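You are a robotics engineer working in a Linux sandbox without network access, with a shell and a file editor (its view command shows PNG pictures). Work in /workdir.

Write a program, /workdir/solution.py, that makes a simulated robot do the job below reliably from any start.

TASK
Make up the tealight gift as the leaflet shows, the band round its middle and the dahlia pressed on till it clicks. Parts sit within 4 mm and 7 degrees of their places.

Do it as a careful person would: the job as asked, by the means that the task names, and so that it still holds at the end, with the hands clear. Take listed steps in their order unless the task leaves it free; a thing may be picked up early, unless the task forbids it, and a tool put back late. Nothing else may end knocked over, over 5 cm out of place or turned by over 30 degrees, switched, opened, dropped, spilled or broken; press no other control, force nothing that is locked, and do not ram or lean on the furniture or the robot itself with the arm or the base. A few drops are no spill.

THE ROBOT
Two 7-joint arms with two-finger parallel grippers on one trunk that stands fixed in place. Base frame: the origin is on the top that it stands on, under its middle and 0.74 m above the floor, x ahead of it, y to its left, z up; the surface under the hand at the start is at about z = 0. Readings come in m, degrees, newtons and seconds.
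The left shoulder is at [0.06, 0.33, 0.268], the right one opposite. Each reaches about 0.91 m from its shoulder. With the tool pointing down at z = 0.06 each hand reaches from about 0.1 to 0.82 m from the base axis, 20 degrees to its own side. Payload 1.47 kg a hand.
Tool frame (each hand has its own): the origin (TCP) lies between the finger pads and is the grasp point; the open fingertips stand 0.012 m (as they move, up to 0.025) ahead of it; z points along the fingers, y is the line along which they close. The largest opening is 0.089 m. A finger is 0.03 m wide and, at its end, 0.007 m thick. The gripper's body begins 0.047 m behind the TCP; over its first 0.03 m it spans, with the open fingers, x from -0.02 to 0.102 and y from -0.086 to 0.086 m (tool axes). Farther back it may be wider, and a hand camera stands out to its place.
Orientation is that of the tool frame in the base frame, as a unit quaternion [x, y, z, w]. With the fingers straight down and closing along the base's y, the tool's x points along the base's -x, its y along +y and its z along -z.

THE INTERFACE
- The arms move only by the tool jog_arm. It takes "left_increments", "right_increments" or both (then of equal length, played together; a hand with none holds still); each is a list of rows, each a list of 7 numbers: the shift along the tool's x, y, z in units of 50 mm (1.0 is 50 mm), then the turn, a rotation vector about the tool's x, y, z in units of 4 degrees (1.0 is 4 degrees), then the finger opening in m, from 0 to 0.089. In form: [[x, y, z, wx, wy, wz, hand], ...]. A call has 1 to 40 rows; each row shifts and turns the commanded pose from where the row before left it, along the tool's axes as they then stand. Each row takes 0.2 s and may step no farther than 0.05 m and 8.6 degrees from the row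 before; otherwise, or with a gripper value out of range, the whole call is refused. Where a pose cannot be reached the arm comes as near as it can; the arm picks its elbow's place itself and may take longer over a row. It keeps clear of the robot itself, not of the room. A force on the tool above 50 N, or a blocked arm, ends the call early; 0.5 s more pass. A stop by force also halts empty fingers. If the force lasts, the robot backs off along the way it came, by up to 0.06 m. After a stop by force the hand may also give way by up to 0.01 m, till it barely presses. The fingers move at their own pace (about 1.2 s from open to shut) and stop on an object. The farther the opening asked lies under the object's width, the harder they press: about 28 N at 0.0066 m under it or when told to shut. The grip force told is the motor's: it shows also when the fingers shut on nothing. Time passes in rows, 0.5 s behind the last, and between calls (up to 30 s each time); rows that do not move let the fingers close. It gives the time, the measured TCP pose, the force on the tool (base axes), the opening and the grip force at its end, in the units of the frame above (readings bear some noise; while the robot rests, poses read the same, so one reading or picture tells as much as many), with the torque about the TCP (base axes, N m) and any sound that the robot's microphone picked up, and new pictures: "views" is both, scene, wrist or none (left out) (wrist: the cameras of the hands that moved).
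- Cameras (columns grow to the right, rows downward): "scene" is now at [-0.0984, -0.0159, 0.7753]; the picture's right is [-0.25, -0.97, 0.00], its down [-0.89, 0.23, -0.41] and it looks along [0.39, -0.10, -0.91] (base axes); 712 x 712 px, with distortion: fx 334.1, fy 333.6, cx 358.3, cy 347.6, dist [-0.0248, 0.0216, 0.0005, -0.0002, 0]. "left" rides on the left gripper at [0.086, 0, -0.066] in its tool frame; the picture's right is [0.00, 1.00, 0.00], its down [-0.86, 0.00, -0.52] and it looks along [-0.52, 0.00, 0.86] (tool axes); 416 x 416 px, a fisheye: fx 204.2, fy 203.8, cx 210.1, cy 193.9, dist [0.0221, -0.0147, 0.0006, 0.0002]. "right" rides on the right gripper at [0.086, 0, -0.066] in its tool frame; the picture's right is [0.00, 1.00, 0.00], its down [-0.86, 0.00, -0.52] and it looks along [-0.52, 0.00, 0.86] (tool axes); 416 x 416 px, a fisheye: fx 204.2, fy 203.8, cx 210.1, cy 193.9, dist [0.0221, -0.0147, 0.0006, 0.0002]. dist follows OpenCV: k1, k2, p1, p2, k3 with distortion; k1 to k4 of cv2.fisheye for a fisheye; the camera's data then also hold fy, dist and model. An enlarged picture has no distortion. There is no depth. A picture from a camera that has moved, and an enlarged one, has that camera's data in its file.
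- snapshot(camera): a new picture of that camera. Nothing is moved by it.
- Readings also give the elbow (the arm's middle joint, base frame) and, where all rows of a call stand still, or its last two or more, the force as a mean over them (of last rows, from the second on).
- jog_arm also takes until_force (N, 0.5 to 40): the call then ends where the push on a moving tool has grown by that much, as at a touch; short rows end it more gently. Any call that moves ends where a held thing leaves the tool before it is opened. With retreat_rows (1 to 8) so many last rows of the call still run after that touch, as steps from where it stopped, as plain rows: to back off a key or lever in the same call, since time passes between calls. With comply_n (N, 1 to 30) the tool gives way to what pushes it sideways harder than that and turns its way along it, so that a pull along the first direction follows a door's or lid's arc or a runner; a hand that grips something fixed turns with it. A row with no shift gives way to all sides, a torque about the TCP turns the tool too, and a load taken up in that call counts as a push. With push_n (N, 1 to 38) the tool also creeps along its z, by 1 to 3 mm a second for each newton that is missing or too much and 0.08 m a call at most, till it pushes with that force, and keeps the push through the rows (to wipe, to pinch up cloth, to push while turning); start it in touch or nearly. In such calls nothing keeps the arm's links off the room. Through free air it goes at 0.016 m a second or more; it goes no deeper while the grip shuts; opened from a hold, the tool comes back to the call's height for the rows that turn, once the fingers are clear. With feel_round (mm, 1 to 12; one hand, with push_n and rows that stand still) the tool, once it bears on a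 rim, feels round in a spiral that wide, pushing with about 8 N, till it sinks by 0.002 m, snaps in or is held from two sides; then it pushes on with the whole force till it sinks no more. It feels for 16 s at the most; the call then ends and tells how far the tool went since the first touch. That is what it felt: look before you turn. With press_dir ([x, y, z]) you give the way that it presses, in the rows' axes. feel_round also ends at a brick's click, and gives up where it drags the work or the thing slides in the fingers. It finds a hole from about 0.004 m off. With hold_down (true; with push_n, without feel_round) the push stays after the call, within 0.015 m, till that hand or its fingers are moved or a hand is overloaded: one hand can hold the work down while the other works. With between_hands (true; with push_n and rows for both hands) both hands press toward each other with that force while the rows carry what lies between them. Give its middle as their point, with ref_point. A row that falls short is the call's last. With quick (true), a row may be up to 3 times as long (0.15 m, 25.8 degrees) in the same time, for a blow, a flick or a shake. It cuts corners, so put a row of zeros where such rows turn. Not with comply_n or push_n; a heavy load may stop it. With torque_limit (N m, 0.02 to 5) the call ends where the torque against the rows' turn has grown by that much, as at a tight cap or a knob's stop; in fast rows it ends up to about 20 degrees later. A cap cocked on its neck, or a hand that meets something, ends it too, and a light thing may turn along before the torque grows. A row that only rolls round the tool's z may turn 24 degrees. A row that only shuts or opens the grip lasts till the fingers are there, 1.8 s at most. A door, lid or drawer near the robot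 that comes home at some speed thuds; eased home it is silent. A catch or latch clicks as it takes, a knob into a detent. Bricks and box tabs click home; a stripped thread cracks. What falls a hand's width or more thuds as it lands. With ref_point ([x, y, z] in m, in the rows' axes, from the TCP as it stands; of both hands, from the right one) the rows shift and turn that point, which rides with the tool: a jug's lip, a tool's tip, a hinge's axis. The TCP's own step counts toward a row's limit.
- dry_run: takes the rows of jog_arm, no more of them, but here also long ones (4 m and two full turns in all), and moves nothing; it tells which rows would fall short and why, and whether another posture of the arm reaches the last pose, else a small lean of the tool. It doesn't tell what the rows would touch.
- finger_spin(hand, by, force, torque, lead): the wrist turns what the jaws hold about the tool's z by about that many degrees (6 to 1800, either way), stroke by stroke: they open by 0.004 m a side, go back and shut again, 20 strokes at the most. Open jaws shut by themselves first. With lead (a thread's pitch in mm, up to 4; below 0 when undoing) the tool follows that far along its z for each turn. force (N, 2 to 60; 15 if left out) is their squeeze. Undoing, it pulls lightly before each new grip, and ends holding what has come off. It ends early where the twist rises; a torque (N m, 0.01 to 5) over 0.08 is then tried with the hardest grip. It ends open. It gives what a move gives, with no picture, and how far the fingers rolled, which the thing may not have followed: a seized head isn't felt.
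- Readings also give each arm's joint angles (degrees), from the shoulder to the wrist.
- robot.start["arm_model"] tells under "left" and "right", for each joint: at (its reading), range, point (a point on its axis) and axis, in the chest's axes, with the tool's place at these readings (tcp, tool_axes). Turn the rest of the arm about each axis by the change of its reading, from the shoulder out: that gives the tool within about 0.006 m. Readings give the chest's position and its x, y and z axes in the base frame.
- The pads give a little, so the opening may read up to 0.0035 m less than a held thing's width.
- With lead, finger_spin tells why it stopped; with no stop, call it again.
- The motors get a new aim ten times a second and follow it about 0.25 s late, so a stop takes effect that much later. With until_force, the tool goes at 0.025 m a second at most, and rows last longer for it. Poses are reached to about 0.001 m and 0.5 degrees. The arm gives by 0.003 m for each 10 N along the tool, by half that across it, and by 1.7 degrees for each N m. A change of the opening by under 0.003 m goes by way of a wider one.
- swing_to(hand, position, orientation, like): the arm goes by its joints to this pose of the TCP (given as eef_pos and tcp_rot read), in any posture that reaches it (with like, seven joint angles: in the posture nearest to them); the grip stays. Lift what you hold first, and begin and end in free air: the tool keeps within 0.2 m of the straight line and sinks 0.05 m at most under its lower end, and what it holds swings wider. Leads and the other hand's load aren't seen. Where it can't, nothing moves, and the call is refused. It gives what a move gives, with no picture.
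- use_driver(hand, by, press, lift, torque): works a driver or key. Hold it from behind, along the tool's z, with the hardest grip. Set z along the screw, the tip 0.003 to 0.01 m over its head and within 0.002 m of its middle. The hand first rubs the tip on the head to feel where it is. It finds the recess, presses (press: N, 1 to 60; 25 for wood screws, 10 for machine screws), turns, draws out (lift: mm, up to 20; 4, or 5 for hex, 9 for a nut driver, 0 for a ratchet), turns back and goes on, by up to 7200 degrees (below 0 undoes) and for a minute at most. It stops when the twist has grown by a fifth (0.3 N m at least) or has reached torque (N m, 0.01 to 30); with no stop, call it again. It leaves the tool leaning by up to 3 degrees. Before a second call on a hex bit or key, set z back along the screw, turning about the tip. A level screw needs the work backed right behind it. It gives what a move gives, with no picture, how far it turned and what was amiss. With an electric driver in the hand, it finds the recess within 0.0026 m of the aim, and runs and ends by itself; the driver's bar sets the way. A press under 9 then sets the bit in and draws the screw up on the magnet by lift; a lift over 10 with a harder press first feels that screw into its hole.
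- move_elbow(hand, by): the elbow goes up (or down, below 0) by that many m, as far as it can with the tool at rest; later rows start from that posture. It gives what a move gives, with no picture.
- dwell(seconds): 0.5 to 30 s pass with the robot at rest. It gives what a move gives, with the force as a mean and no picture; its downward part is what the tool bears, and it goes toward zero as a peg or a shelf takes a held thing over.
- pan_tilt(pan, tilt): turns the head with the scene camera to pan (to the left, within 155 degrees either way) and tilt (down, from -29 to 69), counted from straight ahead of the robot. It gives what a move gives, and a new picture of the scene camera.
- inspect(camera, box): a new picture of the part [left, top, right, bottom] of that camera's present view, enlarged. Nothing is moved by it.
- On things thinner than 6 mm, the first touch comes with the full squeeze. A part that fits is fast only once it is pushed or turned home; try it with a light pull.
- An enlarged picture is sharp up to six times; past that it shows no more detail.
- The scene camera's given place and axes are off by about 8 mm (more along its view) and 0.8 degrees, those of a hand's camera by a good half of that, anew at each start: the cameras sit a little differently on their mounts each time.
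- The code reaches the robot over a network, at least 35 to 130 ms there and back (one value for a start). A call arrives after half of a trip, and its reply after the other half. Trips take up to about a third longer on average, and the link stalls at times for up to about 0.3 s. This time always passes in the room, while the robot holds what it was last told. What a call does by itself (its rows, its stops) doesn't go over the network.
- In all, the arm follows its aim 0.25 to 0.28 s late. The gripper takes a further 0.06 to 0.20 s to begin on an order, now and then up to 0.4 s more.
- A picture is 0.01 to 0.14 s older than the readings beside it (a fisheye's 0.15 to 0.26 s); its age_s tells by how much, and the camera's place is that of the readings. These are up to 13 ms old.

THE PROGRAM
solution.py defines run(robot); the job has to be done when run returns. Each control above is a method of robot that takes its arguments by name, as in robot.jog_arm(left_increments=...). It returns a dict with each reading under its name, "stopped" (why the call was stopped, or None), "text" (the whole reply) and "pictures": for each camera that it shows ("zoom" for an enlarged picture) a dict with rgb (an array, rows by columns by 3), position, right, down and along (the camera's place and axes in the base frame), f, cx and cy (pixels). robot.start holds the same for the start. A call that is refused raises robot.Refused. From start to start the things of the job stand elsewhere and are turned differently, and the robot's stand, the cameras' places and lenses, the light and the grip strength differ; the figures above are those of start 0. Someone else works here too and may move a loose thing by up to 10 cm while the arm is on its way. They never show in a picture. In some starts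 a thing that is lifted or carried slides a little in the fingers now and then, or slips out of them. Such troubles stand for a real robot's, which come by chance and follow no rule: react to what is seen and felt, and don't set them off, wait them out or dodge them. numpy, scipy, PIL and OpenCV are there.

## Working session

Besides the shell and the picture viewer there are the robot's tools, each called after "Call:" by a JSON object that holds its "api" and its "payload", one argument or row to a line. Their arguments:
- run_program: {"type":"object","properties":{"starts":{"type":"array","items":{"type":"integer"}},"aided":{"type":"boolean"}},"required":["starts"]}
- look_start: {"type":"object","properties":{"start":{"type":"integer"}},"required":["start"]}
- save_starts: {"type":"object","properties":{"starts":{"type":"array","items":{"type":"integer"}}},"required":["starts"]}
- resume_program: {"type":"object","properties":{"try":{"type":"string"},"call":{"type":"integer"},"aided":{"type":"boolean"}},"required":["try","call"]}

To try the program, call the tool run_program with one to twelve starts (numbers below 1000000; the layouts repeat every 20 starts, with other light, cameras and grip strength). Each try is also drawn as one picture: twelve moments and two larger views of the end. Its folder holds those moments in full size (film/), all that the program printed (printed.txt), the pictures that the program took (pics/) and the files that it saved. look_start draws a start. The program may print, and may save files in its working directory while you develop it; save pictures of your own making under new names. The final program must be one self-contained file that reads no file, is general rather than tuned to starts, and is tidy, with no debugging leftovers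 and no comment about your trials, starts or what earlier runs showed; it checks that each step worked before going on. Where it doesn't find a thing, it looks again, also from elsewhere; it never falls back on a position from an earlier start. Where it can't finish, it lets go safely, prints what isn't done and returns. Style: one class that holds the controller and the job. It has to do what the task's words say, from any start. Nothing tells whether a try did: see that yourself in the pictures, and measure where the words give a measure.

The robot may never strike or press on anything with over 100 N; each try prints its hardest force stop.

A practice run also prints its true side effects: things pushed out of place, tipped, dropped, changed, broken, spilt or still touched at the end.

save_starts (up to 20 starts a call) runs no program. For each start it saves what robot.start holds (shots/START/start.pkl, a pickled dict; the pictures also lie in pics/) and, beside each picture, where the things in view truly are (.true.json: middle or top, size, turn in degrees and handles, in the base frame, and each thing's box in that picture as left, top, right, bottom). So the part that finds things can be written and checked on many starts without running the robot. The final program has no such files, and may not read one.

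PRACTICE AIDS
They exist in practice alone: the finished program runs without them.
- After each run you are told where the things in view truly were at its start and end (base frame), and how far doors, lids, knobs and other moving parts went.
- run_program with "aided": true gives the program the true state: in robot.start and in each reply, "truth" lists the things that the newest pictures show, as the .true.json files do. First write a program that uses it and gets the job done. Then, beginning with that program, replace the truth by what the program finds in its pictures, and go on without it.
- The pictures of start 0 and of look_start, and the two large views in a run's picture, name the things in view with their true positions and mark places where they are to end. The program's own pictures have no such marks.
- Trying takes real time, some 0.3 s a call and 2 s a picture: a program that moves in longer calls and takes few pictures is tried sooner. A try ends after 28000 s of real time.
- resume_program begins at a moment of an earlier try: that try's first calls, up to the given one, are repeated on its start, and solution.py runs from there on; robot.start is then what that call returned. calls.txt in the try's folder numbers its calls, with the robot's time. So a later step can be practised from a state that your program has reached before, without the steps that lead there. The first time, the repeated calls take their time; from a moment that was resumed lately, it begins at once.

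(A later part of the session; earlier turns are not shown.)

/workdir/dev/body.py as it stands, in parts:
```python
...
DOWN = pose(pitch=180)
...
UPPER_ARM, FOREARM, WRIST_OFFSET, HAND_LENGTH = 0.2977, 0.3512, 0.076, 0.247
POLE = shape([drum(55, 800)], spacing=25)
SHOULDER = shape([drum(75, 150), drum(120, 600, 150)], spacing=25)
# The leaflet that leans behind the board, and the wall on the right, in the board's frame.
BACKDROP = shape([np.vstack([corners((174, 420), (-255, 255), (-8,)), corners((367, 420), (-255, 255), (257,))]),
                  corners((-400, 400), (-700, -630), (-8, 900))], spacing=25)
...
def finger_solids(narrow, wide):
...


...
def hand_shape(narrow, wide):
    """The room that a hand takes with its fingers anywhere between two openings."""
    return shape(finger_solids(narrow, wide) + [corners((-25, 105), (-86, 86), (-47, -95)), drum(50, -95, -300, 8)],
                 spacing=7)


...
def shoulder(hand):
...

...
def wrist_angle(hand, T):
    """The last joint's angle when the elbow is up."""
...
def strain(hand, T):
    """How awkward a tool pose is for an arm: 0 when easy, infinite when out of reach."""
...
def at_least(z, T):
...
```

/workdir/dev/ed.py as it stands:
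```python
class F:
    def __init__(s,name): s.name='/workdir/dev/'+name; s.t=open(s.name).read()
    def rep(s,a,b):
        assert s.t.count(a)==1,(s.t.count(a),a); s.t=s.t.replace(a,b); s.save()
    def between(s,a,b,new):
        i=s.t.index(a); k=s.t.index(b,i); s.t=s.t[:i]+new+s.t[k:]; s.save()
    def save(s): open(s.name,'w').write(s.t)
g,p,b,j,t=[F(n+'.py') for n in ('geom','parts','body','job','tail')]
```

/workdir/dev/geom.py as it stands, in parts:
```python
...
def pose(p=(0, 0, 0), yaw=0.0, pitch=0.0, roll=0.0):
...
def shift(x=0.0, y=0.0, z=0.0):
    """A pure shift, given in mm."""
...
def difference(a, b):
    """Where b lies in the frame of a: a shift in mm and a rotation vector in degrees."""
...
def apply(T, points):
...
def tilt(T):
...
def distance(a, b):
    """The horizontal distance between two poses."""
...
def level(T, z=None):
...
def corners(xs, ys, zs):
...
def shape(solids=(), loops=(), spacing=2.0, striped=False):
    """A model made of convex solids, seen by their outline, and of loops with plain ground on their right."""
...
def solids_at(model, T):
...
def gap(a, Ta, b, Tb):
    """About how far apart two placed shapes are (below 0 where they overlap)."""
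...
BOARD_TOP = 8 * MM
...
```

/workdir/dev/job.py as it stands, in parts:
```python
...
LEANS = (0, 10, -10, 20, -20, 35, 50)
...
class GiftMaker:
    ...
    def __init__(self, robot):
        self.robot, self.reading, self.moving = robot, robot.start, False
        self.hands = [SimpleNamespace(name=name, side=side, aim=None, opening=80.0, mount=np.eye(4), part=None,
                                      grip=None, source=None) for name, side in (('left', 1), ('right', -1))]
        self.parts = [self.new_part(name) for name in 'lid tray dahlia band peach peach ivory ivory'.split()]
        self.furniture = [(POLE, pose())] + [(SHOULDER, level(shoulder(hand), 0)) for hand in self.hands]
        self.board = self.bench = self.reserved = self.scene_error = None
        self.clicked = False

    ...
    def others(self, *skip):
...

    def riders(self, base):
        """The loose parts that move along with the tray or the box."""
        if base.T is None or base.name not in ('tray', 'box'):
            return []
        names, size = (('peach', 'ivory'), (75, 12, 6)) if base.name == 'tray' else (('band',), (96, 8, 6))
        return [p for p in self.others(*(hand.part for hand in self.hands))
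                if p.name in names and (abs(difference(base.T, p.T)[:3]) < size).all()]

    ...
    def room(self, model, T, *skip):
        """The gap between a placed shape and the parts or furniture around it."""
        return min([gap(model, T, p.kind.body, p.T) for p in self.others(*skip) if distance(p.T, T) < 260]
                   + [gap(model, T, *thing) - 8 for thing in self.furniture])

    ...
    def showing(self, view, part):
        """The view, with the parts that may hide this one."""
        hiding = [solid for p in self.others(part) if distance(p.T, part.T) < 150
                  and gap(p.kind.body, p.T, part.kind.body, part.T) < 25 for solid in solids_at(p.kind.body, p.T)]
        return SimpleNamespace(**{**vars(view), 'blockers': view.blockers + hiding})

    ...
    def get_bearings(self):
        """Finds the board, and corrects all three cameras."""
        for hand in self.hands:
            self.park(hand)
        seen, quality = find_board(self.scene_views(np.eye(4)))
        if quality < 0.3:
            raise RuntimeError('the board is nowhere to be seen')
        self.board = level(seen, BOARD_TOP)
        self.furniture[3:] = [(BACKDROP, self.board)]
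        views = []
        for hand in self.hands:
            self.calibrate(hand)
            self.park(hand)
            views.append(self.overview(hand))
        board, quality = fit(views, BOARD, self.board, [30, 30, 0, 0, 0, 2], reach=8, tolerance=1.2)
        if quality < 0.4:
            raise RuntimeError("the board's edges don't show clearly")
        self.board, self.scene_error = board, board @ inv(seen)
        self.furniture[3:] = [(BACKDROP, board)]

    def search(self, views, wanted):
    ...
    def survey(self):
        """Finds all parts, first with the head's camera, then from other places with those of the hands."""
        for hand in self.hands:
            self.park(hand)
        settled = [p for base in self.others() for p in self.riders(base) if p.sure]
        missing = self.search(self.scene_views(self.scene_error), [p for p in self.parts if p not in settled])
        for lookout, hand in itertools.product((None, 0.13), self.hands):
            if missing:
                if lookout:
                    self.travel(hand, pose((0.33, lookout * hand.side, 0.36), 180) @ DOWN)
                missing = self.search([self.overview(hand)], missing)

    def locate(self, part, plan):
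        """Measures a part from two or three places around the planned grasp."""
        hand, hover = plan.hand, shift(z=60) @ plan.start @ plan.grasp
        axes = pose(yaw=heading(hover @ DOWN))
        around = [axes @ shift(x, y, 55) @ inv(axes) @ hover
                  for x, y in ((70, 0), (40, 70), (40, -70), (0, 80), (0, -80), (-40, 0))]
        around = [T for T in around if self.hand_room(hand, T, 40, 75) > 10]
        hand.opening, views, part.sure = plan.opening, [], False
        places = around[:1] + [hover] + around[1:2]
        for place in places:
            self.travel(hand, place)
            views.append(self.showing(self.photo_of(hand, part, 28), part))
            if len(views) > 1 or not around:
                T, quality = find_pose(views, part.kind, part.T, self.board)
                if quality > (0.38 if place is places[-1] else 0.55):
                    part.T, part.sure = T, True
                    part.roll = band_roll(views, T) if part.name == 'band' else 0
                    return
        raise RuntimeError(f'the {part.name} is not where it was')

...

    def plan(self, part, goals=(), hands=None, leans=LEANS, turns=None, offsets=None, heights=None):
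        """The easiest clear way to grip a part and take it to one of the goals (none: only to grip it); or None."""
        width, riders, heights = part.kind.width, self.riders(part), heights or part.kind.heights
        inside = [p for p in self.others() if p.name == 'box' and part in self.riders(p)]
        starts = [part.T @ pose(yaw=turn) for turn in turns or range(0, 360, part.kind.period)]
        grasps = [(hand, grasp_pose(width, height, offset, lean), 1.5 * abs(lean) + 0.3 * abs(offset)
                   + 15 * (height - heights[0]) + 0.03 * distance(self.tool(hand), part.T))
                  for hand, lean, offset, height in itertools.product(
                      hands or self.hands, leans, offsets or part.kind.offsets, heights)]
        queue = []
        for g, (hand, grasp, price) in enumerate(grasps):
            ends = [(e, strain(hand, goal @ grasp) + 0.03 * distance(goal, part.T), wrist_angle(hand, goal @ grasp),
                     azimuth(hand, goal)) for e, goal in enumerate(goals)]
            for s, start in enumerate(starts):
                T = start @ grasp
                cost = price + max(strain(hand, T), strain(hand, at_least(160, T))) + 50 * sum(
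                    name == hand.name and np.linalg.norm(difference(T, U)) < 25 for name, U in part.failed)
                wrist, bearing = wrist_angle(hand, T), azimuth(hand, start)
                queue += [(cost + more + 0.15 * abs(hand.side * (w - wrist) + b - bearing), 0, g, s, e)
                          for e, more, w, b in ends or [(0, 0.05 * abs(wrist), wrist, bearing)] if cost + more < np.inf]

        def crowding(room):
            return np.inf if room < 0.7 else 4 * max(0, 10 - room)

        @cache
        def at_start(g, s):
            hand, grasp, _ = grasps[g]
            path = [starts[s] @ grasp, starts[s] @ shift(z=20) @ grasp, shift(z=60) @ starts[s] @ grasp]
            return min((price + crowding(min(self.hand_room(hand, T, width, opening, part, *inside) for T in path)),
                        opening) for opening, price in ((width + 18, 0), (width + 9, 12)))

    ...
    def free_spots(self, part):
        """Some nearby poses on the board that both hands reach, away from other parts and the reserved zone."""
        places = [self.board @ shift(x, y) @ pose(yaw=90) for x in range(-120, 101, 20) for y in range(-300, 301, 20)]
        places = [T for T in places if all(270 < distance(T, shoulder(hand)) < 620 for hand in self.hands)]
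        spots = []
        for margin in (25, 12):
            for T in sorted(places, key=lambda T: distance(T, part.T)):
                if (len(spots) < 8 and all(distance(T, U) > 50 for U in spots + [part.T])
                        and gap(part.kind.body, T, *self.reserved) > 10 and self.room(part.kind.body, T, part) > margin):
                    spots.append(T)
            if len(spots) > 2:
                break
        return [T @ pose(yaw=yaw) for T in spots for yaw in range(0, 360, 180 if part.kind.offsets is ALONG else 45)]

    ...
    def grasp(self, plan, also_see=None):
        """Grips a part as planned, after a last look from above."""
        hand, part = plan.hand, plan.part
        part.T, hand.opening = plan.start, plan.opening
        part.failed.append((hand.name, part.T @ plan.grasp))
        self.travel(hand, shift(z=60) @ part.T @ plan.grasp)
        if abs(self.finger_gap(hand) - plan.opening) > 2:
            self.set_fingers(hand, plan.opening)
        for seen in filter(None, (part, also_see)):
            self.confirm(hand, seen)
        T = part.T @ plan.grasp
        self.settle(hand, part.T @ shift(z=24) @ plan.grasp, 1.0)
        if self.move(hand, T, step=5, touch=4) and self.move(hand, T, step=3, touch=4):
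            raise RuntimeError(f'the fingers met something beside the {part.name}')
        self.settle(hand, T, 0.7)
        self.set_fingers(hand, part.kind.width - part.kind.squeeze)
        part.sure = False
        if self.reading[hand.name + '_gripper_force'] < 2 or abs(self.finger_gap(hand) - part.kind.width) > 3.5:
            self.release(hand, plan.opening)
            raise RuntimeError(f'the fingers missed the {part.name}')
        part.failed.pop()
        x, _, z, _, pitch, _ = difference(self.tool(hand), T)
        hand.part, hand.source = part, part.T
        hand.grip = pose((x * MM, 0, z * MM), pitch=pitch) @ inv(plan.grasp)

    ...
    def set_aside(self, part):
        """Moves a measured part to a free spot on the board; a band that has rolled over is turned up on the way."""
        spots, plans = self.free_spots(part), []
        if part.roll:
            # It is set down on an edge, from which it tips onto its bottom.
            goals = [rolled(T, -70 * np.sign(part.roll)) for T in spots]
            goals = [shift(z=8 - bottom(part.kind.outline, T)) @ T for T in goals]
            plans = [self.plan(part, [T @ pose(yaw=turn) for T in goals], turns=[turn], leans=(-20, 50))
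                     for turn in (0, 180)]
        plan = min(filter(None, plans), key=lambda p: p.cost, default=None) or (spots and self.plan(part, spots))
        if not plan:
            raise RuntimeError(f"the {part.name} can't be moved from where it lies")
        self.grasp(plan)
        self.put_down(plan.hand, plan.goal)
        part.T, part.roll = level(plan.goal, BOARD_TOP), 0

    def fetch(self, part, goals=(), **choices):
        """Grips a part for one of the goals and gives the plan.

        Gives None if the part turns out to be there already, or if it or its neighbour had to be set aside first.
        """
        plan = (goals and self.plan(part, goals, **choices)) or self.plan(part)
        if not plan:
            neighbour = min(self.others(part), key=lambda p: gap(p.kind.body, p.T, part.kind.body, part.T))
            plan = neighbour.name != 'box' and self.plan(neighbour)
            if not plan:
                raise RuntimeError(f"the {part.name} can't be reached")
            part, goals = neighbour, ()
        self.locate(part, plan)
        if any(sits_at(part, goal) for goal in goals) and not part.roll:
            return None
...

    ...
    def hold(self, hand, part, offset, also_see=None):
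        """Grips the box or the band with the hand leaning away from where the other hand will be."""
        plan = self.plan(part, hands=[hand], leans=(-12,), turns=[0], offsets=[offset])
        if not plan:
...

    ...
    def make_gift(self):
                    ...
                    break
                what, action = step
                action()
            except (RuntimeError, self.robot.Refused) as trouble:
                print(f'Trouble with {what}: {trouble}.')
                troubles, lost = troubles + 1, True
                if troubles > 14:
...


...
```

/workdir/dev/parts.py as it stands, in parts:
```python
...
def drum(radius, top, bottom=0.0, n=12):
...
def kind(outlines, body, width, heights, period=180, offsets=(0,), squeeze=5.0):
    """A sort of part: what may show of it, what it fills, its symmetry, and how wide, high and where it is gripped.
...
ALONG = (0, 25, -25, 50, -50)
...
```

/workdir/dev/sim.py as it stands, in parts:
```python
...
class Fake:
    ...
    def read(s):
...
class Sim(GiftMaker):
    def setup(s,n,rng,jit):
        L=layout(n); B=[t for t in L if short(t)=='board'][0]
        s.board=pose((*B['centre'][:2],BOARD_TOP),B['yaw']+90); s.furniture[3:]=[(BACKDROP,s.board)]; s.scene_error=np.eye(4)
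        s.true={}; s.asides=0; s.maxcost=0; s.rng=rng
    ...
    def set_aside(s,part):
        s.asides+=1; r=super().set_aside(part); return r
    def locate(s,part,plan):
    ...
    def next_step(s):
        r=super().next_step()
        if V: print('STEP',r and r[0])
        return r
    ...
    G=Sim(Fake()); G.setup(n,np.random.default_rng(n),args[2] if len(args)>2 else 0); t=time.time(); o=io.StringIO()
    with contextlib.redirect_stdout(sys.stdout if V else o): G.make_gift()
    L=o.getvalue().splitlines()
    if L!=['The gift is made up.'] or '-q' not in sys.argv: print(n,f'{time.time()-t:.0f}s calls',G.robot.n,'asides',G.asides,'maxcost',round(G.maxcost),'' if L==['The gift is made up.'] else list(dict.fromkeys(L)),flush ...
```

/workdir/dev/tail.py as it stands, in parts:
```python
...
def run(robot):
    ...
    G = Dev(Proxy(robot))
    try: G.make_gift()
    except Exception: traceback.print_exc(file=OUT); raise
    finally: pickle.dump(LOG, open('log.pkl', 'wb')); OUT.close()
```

View /workdir/pics/m.png

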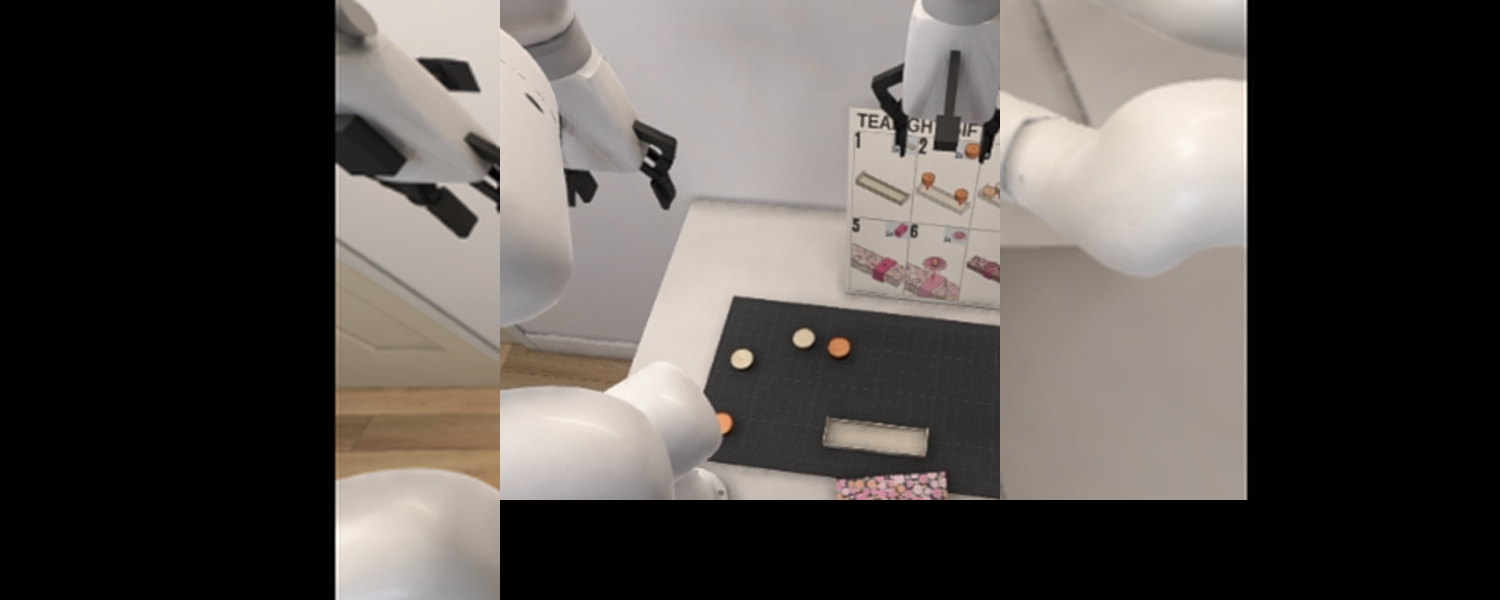

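```bash
cd /workdir; cat > /tmp/e3.py <<'E'
exec(open('/workdir/dev/ed.py').read())
b.rep('''    return shape(finger_solids(narrow, wide) + [corners((-25, 105), (-86, 86), (-47, -95)), drum(50, -95, -300, 8)],
                 spacing=7)''','''    linkage, camera = corners((-25, 25), (-86, 86), (-47, -95)), corners((0, 105), (-22, 22), (-47, -100))
    return shape(finger_solids(narrow, wide) + [linkage, camera, drum(52, -80, -300, 8)], spacing=7)''')
E
python3 /tmp/e3.py; cat > dev/t_dry3.py <<'E'
exec(open('/workdir/dev/lib.py').read()); exec(open('/workdir/dev/body.py').read())
D=pickle.load(open('/workdir/runs/026_start14/dry.pkl','rb'))
hs=hand_shape(50,50)
from scipy.optimize import differential_evolution
for hand in ('left','right'):
  s=1 if hand=='left' else -1
  for own in (True,False):
    S=[(0 if t.startswith('every') else 1,apply(T,hs.wire[::2])*1e3) for h,T,t in D if h==hand and (T[1,3]*s>0)==own and (own or 'body' not in t)]
    y=np.array([w for w,P in S]); P=np.array([P for w,P in S]); k=s if own else -s
    r=np.hypot(P[...,0]-60,P[...,1]-330*k)
    print(hand,'own' if own else 'other',len(y),y.sum(),[(z,round(r[y==0][(P[y==0][...,2]>=z)&(P[y==0][...,2]<z+60)].min())) for z in range(0,480,60)])
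    if own: continue
    def clear(x):
        rr=np.hypot(P[...,0]-x[0],P[...,1]-x[1]*k); return np.minimum(np.maximum(rr-x[2],x[3]-P[...,2]),r-x[4]).min(1)
    R=differential_evolution(lambda x: np.log1p(np.exp(np.clip((2*y-1)*clear(x)/4,-30,8))).sum(),[(0,150),(230,430),(50,200),(100,400),(40,120)],seed=0,maxiter=40,tol=1e-2)
    c=clear(R.x); print('   ',R.x.round(),round(R.fun),'false ok',np.sort(c[(y==1)&(c>0)]).round(),'false bad',np.sort(c[(y==0)&(c<0)]).round())
E
python3 dev/t_dry3.py
```

```text
left own 90 11 [(0, 178), (60, 89), (120, 74), (180, 57), (240, 45), (300, 50), (360, 90), (420, 90)]
left other 345 104 [(0, 87), (60, 69), (120, 59), (180, 60), (240, 62), (300, 66), (360, 77), (420, 65)]
    [ 70. 261.  60. 219.  59.] 16 false ok [1. 2. 3. 5.] false bad [-11.  -1.]
right own 83 10 [(0, 127), (60, 52), (120, 77), (180, 48), (240, 62), (300, 62), (360, 55), (420, 49)]
right other 353 99 [(0, 106), (60, 60), (120, 63), (180, 65), (240, 68), (300, 81), (360, 79), (420, 84)]
    [ 83. 251.  50. 244.  55.] 15 false ok [1. 2. 2. 4.] false bad [-13.  -3.  -2.]
```

```bash
cd /workdir; cat > /tmp/e4.py <<'E'
exec(open('/workdir/dev/ed.py').read())
b.between("POLE = shape(","# The leaflet that leans",'''# The head's pole, the arms' bases and the upper arms as they stand when parked, each with a margin.
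TRUNK = shape([drum(radius, 700, low) + (x, y, 0) for x, y, radius, low in (
    (0, 0, 63, 0), (60, 330, 72, 0), (60, -330, 72, 0), (76, 256, 68, 210), (76, -256, 68, 210))], spacing=25)
''')
b.rep("corners((174, 420), (-255, 255), (-8,)), corners((367, 420)","corners((172, 420), (-255, 255), (-8,)), corners((362, 420)")
j.rep("self.furniture = [(POLE, pose())] + [(SHOULDER, level(shoulder(hand), 0)) for hand in self.hands]\n        ","")
j.rep("""                   + [gap(model, T, *thing) - 8 for thing in self.furniture])""","""                   + [gap(model, T, TRUNK, np.eye(4)), gap(model, T, BACKDROP, self.board)])""")
j.rep("        self.furniture[3:] = [(BACKDROP, self.board)]\n","")
j.rep("        self.furniture[3:] = [(BACKDROP, board)]\n","")
E
python3 /tmp/e4.py; sed -i 's/ s.furniture\[3:\]=\[(BACKDROP,s.board)\];//' dev/sim.py; cat > dev/t_dry2.py <<'E'
exec(open('/workdir/dev/lib.py').read()); exec(open('/workdir/dev/body.py').read())
D=pickle.load(open('/workdir/runs/026_start14/dry.pkl','rb'))
H={'left':SimpleNamespace(side=1),'right':SimpleNamespace(side=-1)}
import re
hs=hand_shape(50,50); nb=0
for h,T,t in D:
    s=H[h].side
    why='ok' if t.startswith('every') else 'other' if 'other arm' in t else 'body' if "body" in t else 'x'
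    r=gap(hs,T,TRUNK,np.eye(4)); nb+=why=='ok' and r<0.7
    if why!='ok' and r>0.7:
        W=T[:3,3]-HAND_LENGTH*T[:3,2]; cam=apply(T,[0.095,0,-0.07]); m=lambda P: (P*[1,s,1]*1e3).round()
        print(h[0],why,'room',round(r),'tcp',m(T[:3,3]),'W',m(W),'cam',m(cam),'strain',round(strain(H[h],T)),'lean',round(tilt(T@DOWN)),'j7',round(wrist_angle(H[h],T)),re.findall(r'row [\d, ]+\(',t)[0],re.findall(r'short by ([\d.]+)',t)[0], 'NOCLEAR' if 'no clear posture' in t else t[-90:])
print('false bad',nb)
E
python3 dev/t_dry2.py | sort -k2,2 -k4,4n
```

```text
false bad 103
l body room 4 tcp [ 188. -373.   35.] W [ 298. -219.  194.] cam [ 183. -379.  153.] strain 0 lean 50 j7 -46 row 8 ( 0.03 NOCLEAR
r body room 12 tcp [ 160. -254.   35.] W [ 348. -277.  194.] cam [ 153. -253.  153.] strain 26 lean 50 j7 -107 row 8 ( 0.004 NOCLEAR
```

```bash
cd /workdir; awk -F'[[ ]' '$2>=205 && $2<=245' runs/025_start37/log.txt | cut -c1-140; awk -F'[[ ]' '$2>=275 && $2<=380' runs/025_start37/log.txt | grep -v found | cut -c1-140
```

```text
[206 240s]   look lid [0.2 0.2 0. ] 0.95
[210 245s]  held lid gap 50.0 12.0N
[214 250s]   grip lid [ 0.1 -0.1 -0.5  0.   0.1 -0.1] 0.79
[215 250s]   look tray [-0.3  0.3 -0. ] 0.67
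[220 256s]  lowered [ 0.3  1.4 -0.1  0.  -0.   0.1]
[222 259s] STEP the lid
[222 259s]  plan lid 2 2.3s NONE
[222 259s]  plan lid 0 3.0s NONE
[222 259s]  plan peach 0 11.0s NONE
[222 259s] TROUBLE in fetch the lid can't be reached
[228 278s]   found lid [300. -56.   8.] y88.0 t0.0 0.55
[228 278s]   found tray [302. -40.   8.] y90.0 t0.0 0.16
[228 278s]   found dahlia [ 354. -218.    8.] y0.0 t0.0 0.65
[228 278s]   found band [170.  88.   8.] y166.0 t0.0 0.59
[228 278s] missing ['tray'] 2.1s
[230 283s]   found tray [146. 568.   8.] y0.0 t0.0 0.4
[230 283s] missing ['tray'] 0.7s
[231 283s]   found tray [282. -82.   8.] y80.0 t0.0 0.13
[231 283s] missing ['tray'] 0.7s
[234 288s]   found tray [294. -62.   8.] y90.0 t0.0 0.19
[234 288s] missing ['tray'] 0.7s
[238 294s]   found tray [294. -60.   8.] y90.0 t0.0 0.19
[238 294s] missing ['tray'] 0.7s
[238 294s] STEP the lid
[238 294s]  plan lid 2 0.4s r c40 o68 lean0 off-0 j7 -39 -> [299.4 -58.8  12.5] y-90.0 t0.0
[245 302s]   pose lid 2 [297.7 -59.   12.6] y90.1 t0.2 0.74 moved 3.8
[245 302s] STEP the lid
[245 302s] STEP the band
[245 302s]  plan dahlia 0 0.1s r c6 o58 lean0 off-0 j7 -9
[279 349s]   pose band 2 [170.1  88.2  -0. ] y165.4 t0.0 0.82 moved 0.3
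[279 349s]  plan band 64 0.1s NONE
[279 349s]  plan band 64 0.1s NONE
[279 349s]  plan band 64 0.2s r c4 o73 lean0 off-0 j7 90 -> [240.8  79.6   8. ] y-180.0 t0.0
[282 353s]   look band [ 0.1  0.1 -0.1] 0.98
[285 358s]  held band gap 54.7 12.9N
[289 364s]  lowered [ 0.4 -0.5  0.1 -0.2 -0.1  0.2]
[291 367s] STEP the band
[291 367s]  plan band 2 0.1s r c45 o73 lean10 off0 j7 -114 -> [ 300.1 -455.4    0. ] y-90.0 t0.0
[299 377s]   pose band 2 [240.5  80.3   8. ] y-179.6 t0.0 0.99 moved 0.7
[299 377s]  plan band 64 0.1s NONE
[299 377s]  plan band 64 0.2s NONE
[299 377s]  plan band 64 0.1s r c2 o73 lean0 off-0 j7 66 -> [280.8 119.6   8. ] y-180.0 t0.0
[304 386s]   look band [ 0.4  0.  -0.1] 1.0
[308 392s]  held band gap 54.3 13.4N
[312 397s]  lowered [-0.3 -0.2  0.1 -0.2  0.  -0. ]
[314 400s] STEP the band
[314 400s]  plan band 2 0.1s r c46 o73 lean10 off0 j7 -116 -> [ 300.1 -455.4    0. ] y-90.0 t0.0
[322 410s]   pose band 2 [281.2 119.5   8. ] y-180.0 t0.0 0.88 moved 0.5
[322 410s]  plan band 64 0.1s r c77 o73 lean50 off12 j7 65 -> [308.6 159.6  20.2] y-180.0 t70.0
[322 410s]  plan band 64 0.1s NONE
[328 422s]   look band [ 0.2 -0.2 -0. ] 0.98
[332 428s]  held band gap 54.6 13.0N
[336 436s]  lowered [ 0.3  0.6  0.5  0.1 -0.1 -0.2]
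[338 438s] STEP the band
[338 438s]  plan band 2 0.1s r c48 o73 lean10 off0 j7 -117 -> [ 300.1 -455.4    0. ] y-90.0 t0.0
[346 448s]   pose band 2 [299.8 154.2   8. ] y-179.7 t0.0 0.1 moved 10.4
[349 453s]   pose band 3 [316.8 157.2  27.4] y-179.2 t10.7 0.22 moved 8.6
[349 453s] TROUBLE in locate the band is not where it was
[354 460s] missing [] 1.5s
[354 460s] STEP the band
[354 460s]  plan band 2 0.1s r c64 o73 lean10 off0 j7 59 -> [ 300.1 -455.4    0. ] y-90.0 t0.0
[361 470s]   pose band 2 [326.5 159.1   8. ] y-180.0 t0.0 1.0 moved 3.7
[361 470s]  plan band 2 0.1s r c47 o73 lean10 off-0 j7 61 -> [ 300.1 -455.4    0. ] y90.0 t0.0
[364 473s]   look band [ 0.3 -0.1 -0. ] 1.0
[367 478s]  held band gap 54.7 12.9N
[371 490s]  lowered [-0.6  0.3 -0.1  0.2 -0.2  0.1]
[373 492s] STEP the band
[373 492s]  plan band 2 0.0s r c15 o73 lean10 off-0 j7 62 -> [ 300.1 -455.4    0. ] y90.0 t0.0
[379 498s]   pose band 2 [ 299.9 -456.5    0. ] y90.1 t0.0 0.91 moved 0.5
[379 498s] STEP the band
[379 498s]  plan box 0 0.0s l c16 o68 lean0 off-0 j7 -34
```

```bash
cd /workdir; f(){ awk -v a=$2 -v b=$3 '$1>=a && $1<=b' runs/025_start$1/trace.txt | cut -c1-150; echo; }; f 20 436 447;  f 20 471 474; f 20 499 502; f 20 316 361
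```

```text
436 jog_arm r 5 [329.5 -68.5  41.8] [ 90.1 -12.   -0. ] F [0.0, -0.3, -0.5] g 68.5 0.0 [ 44   2   0 154  29  18 106] 
437 jog_arm r 1 [328.2 -70.   41.4] [ 90.1 -12.   -0. ] F [-1.2, -0.5, -0.4] g 68.5 0.0 [ 44   2   0 154  29  18 106] 
438 jog_arm r 1 [328.2 -70.   41.5] [ 90.1 -12.   -0. ] F [-0.2, 0.3, -0.7] g 50.0 16.7 [ 44   2   0 154  29  18 106] 
439 swing_to l 0 [327.4   9.1 159.5] [-90. -12.   0.] F [-1.0, -0.4, 0.4] g 72.6 0.0 [ 46 -10   1 143  13  39 128] 
440 jog_arm l 3 [327.7   9.8  99.7] [-89.5 -12.   -0.1] F [0.5, 0.5, -0.8] g 72.6 0.0 [ 47  -2   2 146  17  28 124] 
444 jog_arm l 4 [329.6   0.9  62.6] [-90.  -11.9  -0.1] F [0.6, 0.3, -0.4] g 72.6 0.0 [ 47   5   3 145  21  22 121] 
445 jog_arm l 5 [329.    1.   51.7] [-89.9 -12.   -0. ] F [-0.7, 1.0, 0.8] g 72.6 0.0 [ 47   7   3 146  22  20 119] STOP
446 jog_arm l 5 [329.1   1.2  48.1] [-90.  -12.2   0. ] F [-0.1, -0.4, -0.2] g 72.6 0.1 [ 47   8   4 146  23  19 118] STOP
447 jog_arm l 7 [327.1   0.4 108.7] [-90.  -12.3   0.1] F [-0.8, 0.3, -0.2] g 72.6 0.1 [ 46  -2   3 145  16  30 125] 

471 jog_arm l 3 [330.    1.1  63.1] [-90.4 -11.8  -0.4] F [0.4, 0.9, -0.1] g 72.6 0.1 [ 48   5   2 145  21  23 120] 
472 jog_arm l 1 [329.7   0.6  62.8] [-90.  -12.1  -0.4] F [0.2, 0.3, 0.3] g 72.6 0.1 [ 47   5   2 145  21  22 120] 
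473 jog_arm l 5 [329.4   0.1  48.4] [-90.  -12.3  -0.4] F [0.5, 1.0, 0.2] g 72.6 0.1 [ 47   8   3 145  24  20 118] STOP
474 jog_arm l 4 [329.7  -0.1  46.7] [-90.  -12.3  -0.4] F [-0.2, 0.7, 0.4] g 72.6 0.1 [ 47   8   3 145  24  19 118] STOP

499 jog_arm l 3 [328.9   1.9  62.4] [-90.2 -11.5  -0.1] F [0.5, 0.6, 0.4] g 72.6 0.0 [ 45   5   4 145  19  22 122] 
500 jog_arm l 1 [328.7   3.1  62.8] [-90.  -11.5  -0.6] F [0.0, -0.6, -0.1] g 72.6 0.0 [ 45   5   4 145  20  23 121] 
501 jog_arm l 5 [328.3   4.1  39. ] [-90.  -11.5  -0.6] F [0.7, 0.6, 0.8] g 72.6 0.0 [ 45   9   5 145  23  19 118] 
502 jog_arm l 1 [328.1   4.4  39.4] [-90.  -11.4  -0.4] F [-0.9, 0.5, 1.1] g 55.0 16.1 [ 45   9   5 146  22  18 119] 

316 jog_arm l 3 [330.1 355.   55.9] [-90.1 -12.   -0.2] F [0.4, 0.3, 0.1] g 73.0 0.0 [ -3 -16  -9 166  17  33  64] 
317 jog_arm l 5 [329.4 356.4  31.4] [-89.8 -11.9   0.4] F [0.7, -0.2, 0.3] g 73.0 0.0 [  0 -10 -10 167  23  27  59] 
318 jog_arm l 1 [330.1 355.3  31.6] [-90.2 -12.    0. ] F [-0.2, 0.7, -0.6] g 73.0 0.0 [ -1 -10 -10 166  22  27  59] 
319 jog_arm l 1 [330.2 355.3  31.6] [-90.1 -11.9   0.1] F [0.4, -0.4, 0.3] g 54.3 16.0 [  0 -10 -10 167  23  27  59] 
320 jog_arm l 2 [328.6 356.9  38.3] [-90.1 -11.9   0.1] F [0.7, -0.8, 0.2] g 54.3 16.1 [ -2 -12 -10 167  21  29  60] 
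321 jog_arm l 1 [328.6 347.8  37.9] [-89.6 -12.   -0. ] F [0.2, -0.2, 0.0] g 54.3 16.9 [ -1 -12  -9 167  22  28  62] 
322 jog_arm l 1 [328.5 347.1  38. ] [-89.6 -12.    0.1] F [-0.6, 0.0, 0.1] g 54.3 16.4 [  0 -12  -9 167  22  28  62] 
323 jog_arm l 1 [328.6 347.9  38. ] [-90.1 -11.9   0.1] F [-0.1, -0.5, -0.4] g 54.3 15.8 [ -1 -12  -9 167  21  28  61] 
324 jog_arm l 1 [327.4 347.   36.4] [-90.2 -12.    0. ] F [0.0, 0.5, -0.8] g 54.3 16.0 [  0 -12  -9 168  22  28  61] 
325 jog_arm l 1 [327.3 347.1  36.3] [-90.1 -11.9   0.1] F [0.2, -0.6, -0.5] g 54.3 16.0 [  0 -12  -9 168  22  28  61] 
326 jog_arm l 1 [327.3 347.1  37.5] [-90.1 -11.9   0.1] F [0.4, 0.5, -1.0] g 54.3 16.2 [  0 -12  -9 168  22  28  61] 
327 jog_arm l 1 [327.4 347.1  38.4] [-89.6 -12.    0.1] F [-1.1, -0.5, 0.6] g 54.3 16.6 [ -1 -12  -9 168  21  28  62] 
328 jog_arm l 1 [327.4 347.1  38.3] [-89.6 -12.    0.1] F [-0.2, 0.2, 0.0] g 54.3 16.5 [ -1 -12  -9 168  21  28  62] 
329 jog_arm l 9 [327.3 337.3  37.4] [-90.1 -11.9   0.1] F [-0.1, 0.0, 1.0] g 54.3 16.2 [  1 -12  -8 168  22  28  63] 
330 jog_arm l 8 [327.4 319.9  36.4] [-90.1 -11.9   0.1] F [-0.6, 0.1, 1.9] g 54.3 16.1 [  3 -12  -6 168  24  27  65] STOP
331 jog_arm l 11 [326.8 351.   36.6] [-89.7 -11.8  -0.2] F [-0.1, 0.2, -0.1] g 54.3 16.1 [ -1 -12  -9 167  21  28  62] 
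334 jog_arm l 1 [328.  346.4  38.6] [-89.7 -11.8  -0.2] F [-0.2, 0.0, -0.3] g 54.3 16.0 [ -1 -12  -8 167  21  28  62] 
335 jog_arm l 1 [328.2 345.7  38.7] [-90.3 -11.8  -0.2] F [0.4, 0.7, 0.2] g 54.3 16.0 [ -1 -12  -8 167  21  29  62] 
336 jog_arm l 1 [328.3 346.8  37.4] [-90.3 -11.8  -0.2] F [-0.2, 0.0, -0.6] g 54.3 16.2 [ -1 -12  -8 167  21  28  62] 
337 jog_arm l 1 [328.1 346.5  37.7] [-90.3 -11.8   0.2] F [-0.5, -0.6, 0.2] g 54.3 15.6 [ -1 -12  -8 168  21  28  62] 
338 jog_arm l 1 [328.2 346.3  38.8] [-90.3 -11.8   0.3] F [0.3, 0.0, -0.8] g 54.3 16.0 [ -1 -13  -8 168  21  28  62] 
339 jog_arm l 1 [328.9 346.6  38.6] [-90.1 -12.2  -0.1] F [1.0, 0.5, 0.7] g 54.3 16.7 [ -1 -12  -9 167  22  29  61] 
340 jog_arm l 1 [328.4 346.5  38.6] [-90.3 -12.1  -0. ] F [-0.4, -0.2, -0.4] g 54.3 16.1 [ -1 -12  -8 167  22  29  61] 
341 jog_arm l 9 [328.8 336.2  37.9] [-90.3 -12.1  -0. ] F [0.0, -0.2, -0.4] g 54.3 16.1 [  0 -12  -7 168  23  28  63] 
342 jog_arm l 8 [328.4 313.5  38.5] [-90.2 -11.9   0.1] F [-0.8, 0.2, -1.5] g 54.3 16.0 [  3 -13  -5 168  25  27  66] 
343 jog_arm l 2 [327.1 312.9  41.5] [-90.3 -12.1  -0. ] F [0.6, -0.2, -1.9] g 54.3 16.0 [  3 -14  -4 168  24  28  67] 
343 jog_arm r 2 [327.5 170.   43.5] [ 90.3 -12.5  -0. ] F [-0.4, 0.2, 1.4] g 49.9 16.4 [ 62  28  -1 116  15  26 138] 
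344 jog_arm l 25 [329.3  72.6  41.3] [-89.8 -12.   -0. ] F [1.1, -0.6, -1.1] g 54.3 16.0 [ 23   2  20 155  28  18 107] 
344 jog_arm r 25 [330.6 -69.8  43.6] [ 90.3 -12.4   0. ] F [0.0, -0.8, -0.1] g 49.9 16.7 [ 44   1   0 154  30  18 105] 
345 jog_arm l 18 [327.5   4.6  40.7] [-90.2 -11.8  -0.1] F [0.2, 0.1, -0.9] g 54.3 16.3 [ 29   9  20 146  17  17 123] 
345 jog_arm r 18 [327.4 -72.   42.9] [ 90.2 -12.3  -0.1] F [0.2, -0.4, -0.6] g 49.9 16.5 [ 44   1   0 155  30  18 105] 
348 jog_arm l 1 [326.6   1.9  39.6] [-90.2 -11.8  -0.1] F [-1.0, 1.4, 0.8] g 54.3 16.5 [ 30   9  20 146  16  17 123] 
349 jog_arm l 1 [326.6   1.9  39.6] [-90.2 -11.9  -0.1] F [1.0, 0.3, -0.3] g 54.3 15.8 [ 30   9  20 146  16  17 123] 
350 jog_arm l 1 [327.7   2.9  40.2] [-90.2 -11.8  -0.1] F [0.1, 0.2, -0.2] g 54.3 15.7 [ 29   9  20 146  17  17 123] 
351 jog_arm l 1 [328.2   2.3  40.2] [-90.2 -11.8  -0.1] F [-0.4, 0.0, -0.3] g 54.3 15.9 [ 30   9  20 146  16  17 123] 
352 jog_arm l 1 [328.    1.4  40.9] [-90.2 -11.8  -0.1] F [0.0, 1.1, -0.2] g 54.3 16.3 [ 30   9  20 146  16  17 124] 
355 jog_arm l 1 [327.9   2.   41.6] [-90.2 -11.9  -0.1] F [-0.3, -1.1, -3.2] g 54.3 16.4 [ 30   9  20 146  16  17 123] 
358 jog_arm l 1 [327.6   2.2  39.8] [-90.2 -11.8  -0.1] F [-0.8, -0.8, -1.1] g 54.3 16.1 [ 30   9  20 146  16  17 123] 
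358 jog_arm r 1 [326.6 -72.2  41.4] [ 90.1 -12.5  -0.2] F [1.2, -0.9, 1.8] g 49.9 16.3 [ 44   1   0 155  31  18 105] 
359 jog_arm r 1 [326.5 -73.2  41.3] [ 90.1 -12.5  -0.2] F [0.7, 0.6, -0.8] g 60.3 0.0 [ 44   1   0 155  31  18 105] 
360 jog_arm r 4 [326.4 -73.9 102.4] [ 90.1 -12.5  -0.2] F [0.3, 0.6, -0.1] g 60.3 0.1 [ 41 -11   0 155  19  30 115] 
361 jog_arm l 1 [327.5   2.3  41.1] [-90.2 -11.8  -0.1] F [0.0, -0.6, 0.4] g 64.7 0.0 [ 30   9  20 146  16  17 123] 
```

```bash
cd /workdir; cat > /tmp/e5.py <<'E'
exec(open('/workdir/dev/ed.py').read())
j.rep("self.board = self.bench = self.reserved = self.scene_error = None","self.board = self.bench = self.reserved = self.scene_error = self.attempt = None")
j.rep('''    def plan(self, part, goals=(), hands=None, leans=LEANS, turns=None, offsets=None, heights=None):''',
'''    def plan(self, part, goals=(), hands=None, leans=LEANS, turns=None, offsets=None, heights=None, ignore=()):''')
j.rep('''        inside = [p for p in self.others() if p.name == 'box' and part in self.riders(p)]
''','''        ignore = [*ignore, *(p for p in self.neighbours(part, -0.5) if p.kind.width < width)]
''')
j.rep("opening, part, *inside)","opening, part, *ignore)")
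j.rep('''                cost = price + max(strain(hand, T), strain(hand, at_least(160, T))) + 50 * sum(
                    name == hand.name and np.linalg.norm(difference(T, U)) < 25 for name, U in part.failed)
''','''                cost = price + max(strain(hand, T), strain(hand, at_least(160, T))) + sum(
                    np.interp(np.linalg.norm(difference(T, U)), [0, 60], [80, 15]) for h, U in part.failed if h is hand)
''')
j.rep('''    def riders(self, base):''','''    def neighbours(self, part, within):
        """The parts that come that near to one, the nearest first."""
        gaps = [(gap(p.kind.body, p.T, part.kind.body, part.T), p) for p in self.others(part)
                if distance(p.T, part.T) < 175 + within]
        return [p for between, p in sorted(gaps, key=lambda item: item[0]) if between < within]

    def riders(self, base):''')
j.rep('''        hiding = [solid for p in self.others(part) if distance(p.T, part.T) < 150
                  and gap(p.kind.body, p.T, part.kind.body, part.T) < 25 for solid in solids_at(p.kind.body, p.T)]
''','''        hiding = [solid for p in self.neighbours(part, 25) for solid in solids_at(p.kind.body, p.T)]
''')
j.rep("hand.opening, views, part.sure = plan.opening, [], False","hand.opening, views, part.sure, self.attempt = plan.opening, [], False, plan")
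j.rep('''        part.T, hand.opening = plan.start, plan.opening
        part.failed.append((hand.name, part.T @ plan.grasp))
''','''        part.T, hand.opening, self.attempt = plan.start, plan.opening, plan
''')
j.rep("        part.failed.pop()\n","")
j.rep('''                what, action = step
                action()
            except (RuntimeError, self.robot.Refused) as trouble:
                print(f'Trouble with {what}: {trouble}.')
''','''                (what, action), self.attempt = step, None
                action()
            except (RuntimeError, self.robot.Refused) as trouble:
                print(f'Trouble with {what}: {trouble}.')
                if self.attempt:
                    self.attempt.part.failed.append((self.attempt.hand, self.attempt.start @ self.attempt.grasp))
''')
j.rep("180 if part.kind.offsets is ALONG else 45)]","180 if part.roll or part.kind.offsets is ALONG else 45)]")
j.rep("        return [T @ pose(yaw=yaw) for T in spots for yaw in range(0, 360, 180 if part.roll or part.kind.offsets is ALONG else 45)]",
"        turns = range(0, 360, 180 if part.roll or part.kind.offsets is ALONG else 45)\n        return [T @ pose(yaw=turn) for T in spots for turn in turns]")
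j.rep("part.T, part.roll = level(plan.goal, BOARD_TOP), 0","part.T, part.roll = level(plan.goal @ shift(z=15), BOARD_TOP), 0")
j.between("        if not plan:\n            neighbour = min(","        self.locate(part, plan)\n        if any(sits_at",'''        if not plan:
            near = [p for p in self.neighbours(part, 100) if p.name != 'box']
            plans = (self.plan(p) for k, p in enumerate(near) if self.plan(part, ignore=near[:k + 1]))
            plan, goals = next(filter(None, plans), None), ()
            if not plan:
                raise RuntimeError(f"the {part.name} can't be reached")
            part = plan.part
''')
j.rep('''        settled = [p for base in self.others() for p in self.riders(base) if p.sure]
''','''        settled = [p for base in self.others() for p in self.riders(base) if p.sure]
        settled += [p for lid in self.others() if lid.name == 'lid' for p in self.neighbours(lid, -0.5) if p.sure]
''')
j.rep("leans=(-12,)","leans=(-16,)")
s=F('sim.py')
s.rep("s.asides+=1; r=super().set_aside(part); return r","s.asides+=1; roll=part.roll; super().set_aside(part)\n        if roll and tilt(s.attempt.goal)<10: s.true[id(part)]=(part.T,roll*(1 if 1 else -1))")
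s.rep("        r=super().next_step()\n","        if time.time()-t>100: raise KeyboardInterrupt\n        r=super().next_step()\n")
s.rep("G.make_gift()\n","\n        try: G.make_gift()\n        except KeyboardInterrupt: print('TIMEOUT')\n")
E
python3 /tmp/e5.py; (python3 dev/sim.py 0 9 > /tmp/a.txt 2>&1 &  python3 dev/sim.py 10 19 > /tmp/b.txt 2>&1; wait); cat /tmp/a.txt /tmp/b.txt | cut -c1-250
```

```text
0 4s calls 165 asides 0 maxcost 89 
1 4s calls 156 asides 0 maxcost 71 
2 4s calls 179 asides 1 maxcost 66 
3 4s calls 163 asides 0 maxcost 83 
4 5s calls 189 asides 2 maxcost 81 
5 4s calls 166 asides 0 maxcost 71 
6 5s calls 180 asides 1 maxcost 80 
7 5s calls 182 asides 1 maxcost 102 
8 9s calls 208 asides 3 maxcost 169 
9 4s calls 183 asides 2 maxcost 66 
10 7s calls 171 asides 1 maxcost 61 
11 54s calls 71 asides 0 maxcost 59 ["Trouble with the lid: the lid can't be reached.", 'Not done: the lid, and whatever follows it on the leaflet.']
12 4s calls 159 asides 0 maxcost 72 
13 5s calls 184 asides 2 maxcost 66 
14 4s calls 161 asides 0 maxcost 80 
15 6s calls 204 asides 3 maxcost 81 
16 5s calls 179 asides 1 maxcost 76 
17 5s calls 201 asides 3 maxcost 77 
18 5s calls 162 asides 0 maxcost 101 
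19 6s calls 175 asides 1 maxcost 81 
```

```bash
cd /workdir; cat > dev/t_dry4.py <<'E'
exec(open('/workdir/dev/lib.py').read()); exec(open('/workdir/dev/body.py').read())
D=pickle.load(open('/workdir/runs/026_start14/dry.pkl','rb'))
hs=hand_shape(50,50); out=[]
for h,T,t in D:
    P=apply(T,hs.wire)*1e3; r=np.hypot(P[:,0],P[:,1]); k=r.argmin()
    if r[k]<75: out.append((round(r[k]),'ok' if t.startswith('every') else 'other' if 'other arm' in t else 'body',P[k].round().tolist()))
for o in sorted(out): print(*o,end=' | ')
E
python3 dev/t_dry4.py; python3 - <<'E'
from PIL import Image
b=Image.open('/workdir/shots/11/pics/000_scene.png'); b.crop((220,380,480,640)).resize((780,780),Image.LANCZOS).save('/workdir/pics/m.png')
E
```

```text
5 body [-1.0, -5.0, 59.0] | 5 body [-1.0, -5.0, 106.0] | 6 body [-6.0, 0.0, 259.0] | 6 ok [5.0, 3.0, 247.0] | 6 other [6.0, 1.0, 305.0] | 8 body [-5.0, -7.0, 229.0] | 8 body [8.0, 2.0, 304.0] | 9 ok [5.0, -7.0, 135.0] | 10 body [4.0, -9.0, 169.0] | 10 ok [4.0, -8.0, 308.0] | 10 ok [8.0, -6.0, 488.0] | 11 ok [4.0, 10.0, 260.0] | 13 ok [-4.0, 12.0, 325.0] | 14 ok [1.0, -14.0, 247.0] | 16 body [8.0, -14.0, 156.0] | 19 ok [17.0, -8.0, 260.0] | 20 body [17.0, 12.0, 82.0] | 20 ok [15.0, -12.0, 346.0] | 21 ok [8.0, -19.0, 489.0] | 21 ok [10.0, 18.0, 211.0] | 22 ok [21.0, 4.0, 207.0] | 23 ok [16.0, -17.0, 260.0] | 23 ok [23.0, 3.0, 211.0] | 24 ok [17.0, 17.0, 482.0] | 24 ok [23.0, -4.0, 260.0] | 26 body [14.0, -22.0, 86.0] | 26 ok [25.0, -4.0, 82.0] | 26 other [1.0, -26.0, 446.0] | 29 ok [5.0, -29.0, 304.0] | 37 ok [32.0, -18.0, 300.0] | 37 other [-25.0, 27.0, 368.0] | 39 ok [32.0, -21.0, 99.0] | 39 ok [38.0, -6.0, 365.0] | 40 ok [27.0, 29.0, 135.0] | 40 ok [34.0, 21.0, 300.0] | 41 ok [31.0, -27.0, 295.0] | 41 ok [33.0, 25.0, 281.0] | 42 ok [41.0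, 9.0, 153.0] | 45 ok [44.0, -10.0, 259.0] | 47 ok [47.0, -1.0, 82.0] | 47 ok [47.0, 2.0, 249.0] | 49 ok [21.0, 44.0, 369.0] | 49 ok [44.0, -23.0, 207.0] | 50 ok [49.0, 10.0, 300.0] | 51 ok [51.0, 1.0, 320.0] | 52 ok [25.0, -45.0, 393.0] | 52 ok [49.0, 17.0, 225.0] | 52 ok [52.0, -1.0, 253.0] | 52 ok [52.0, 5.0, 77.0] | 53 ok [49.0, -19.0, 209.0] | 53 ok [49.0, 22.0, 260.0] | 54 ok [39.0, 37.0, 280.0] | 55 ok [40.0, 38.0, 317.0] | 55 ok [48.0, 28.0, 223.0] | 55 ok [52.0, 17.0, 100.0] | 55 ok [53.0, 15.0, 180.0] | 57 other [36.0, -45.0, 242.0] | 59 ok [31.0, -50.0, 118.0] | 60 ok [33.0, 50.0, 295.0] | 60 ok [59.0, 11.0, 82.0] | 61 ok [15.0, -60.0, 135.0] | 61 ok [53.0, -30.0, 317.0] | 61 ok [61.0, -2.0, 295.0] | 62 ok [62.0, 7.0, 316.0] | 63 ok [12.0, -62.0, 82.0] | 63 ok [60.0, 16.0, 207.0] | 64 ok [35.0, 53.0, 253.0] | 65 ok [21.0, 62.0, 265.0] | 65 ok [34.0, 56.0, 255.0] | 65 ok [64.0, -16.0, 281.0] | 66 ok [66.0, -5.0, 197.0] | 66 other [39.0, -53.0, 416.0] | 67 ok [32.0, -59.0, 147.0] | 67 ok [57.0, 36.0, 259.0] | 68 ok [66.0, 19.0, 207.0] | 68 ok [67.0, 4.0, 249.0] | 69 ok [55.0, 42.0, 259.0] | 69 ok [66.0, -19.0, 260.0] | 69 other [33.0, -61.0, 207.0] | 69 other [53.0, 44.0, 134.0] | 70 ok [38.0, 59.0, 135.0] | 70 ok [54.0, -44.0, 153.0] | 70 ok [66.0, 23.0, 211.0] | 71 ok [71.0, 1.0, 88.0] | 72 ok [56.0, 45.0, 280.0] | 72 ok [65.0, 31.0, 437.0] | 72 ok [72.0, -10.0, 126.0] | 72 ok [72.0, 7.0, 88.0] | 73 ok [29.0, 67.0, 228.0] | 73 ok [51.0, -52.0, 299.0] | 73 ok [67.0, 30.0, 147.0] | 74 ok [64.0, -37.0, 382.0] | 74 ok [74.0, 6.0, 207.0] | 75 ok [24.0, -71.0, 446.0] | 
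```

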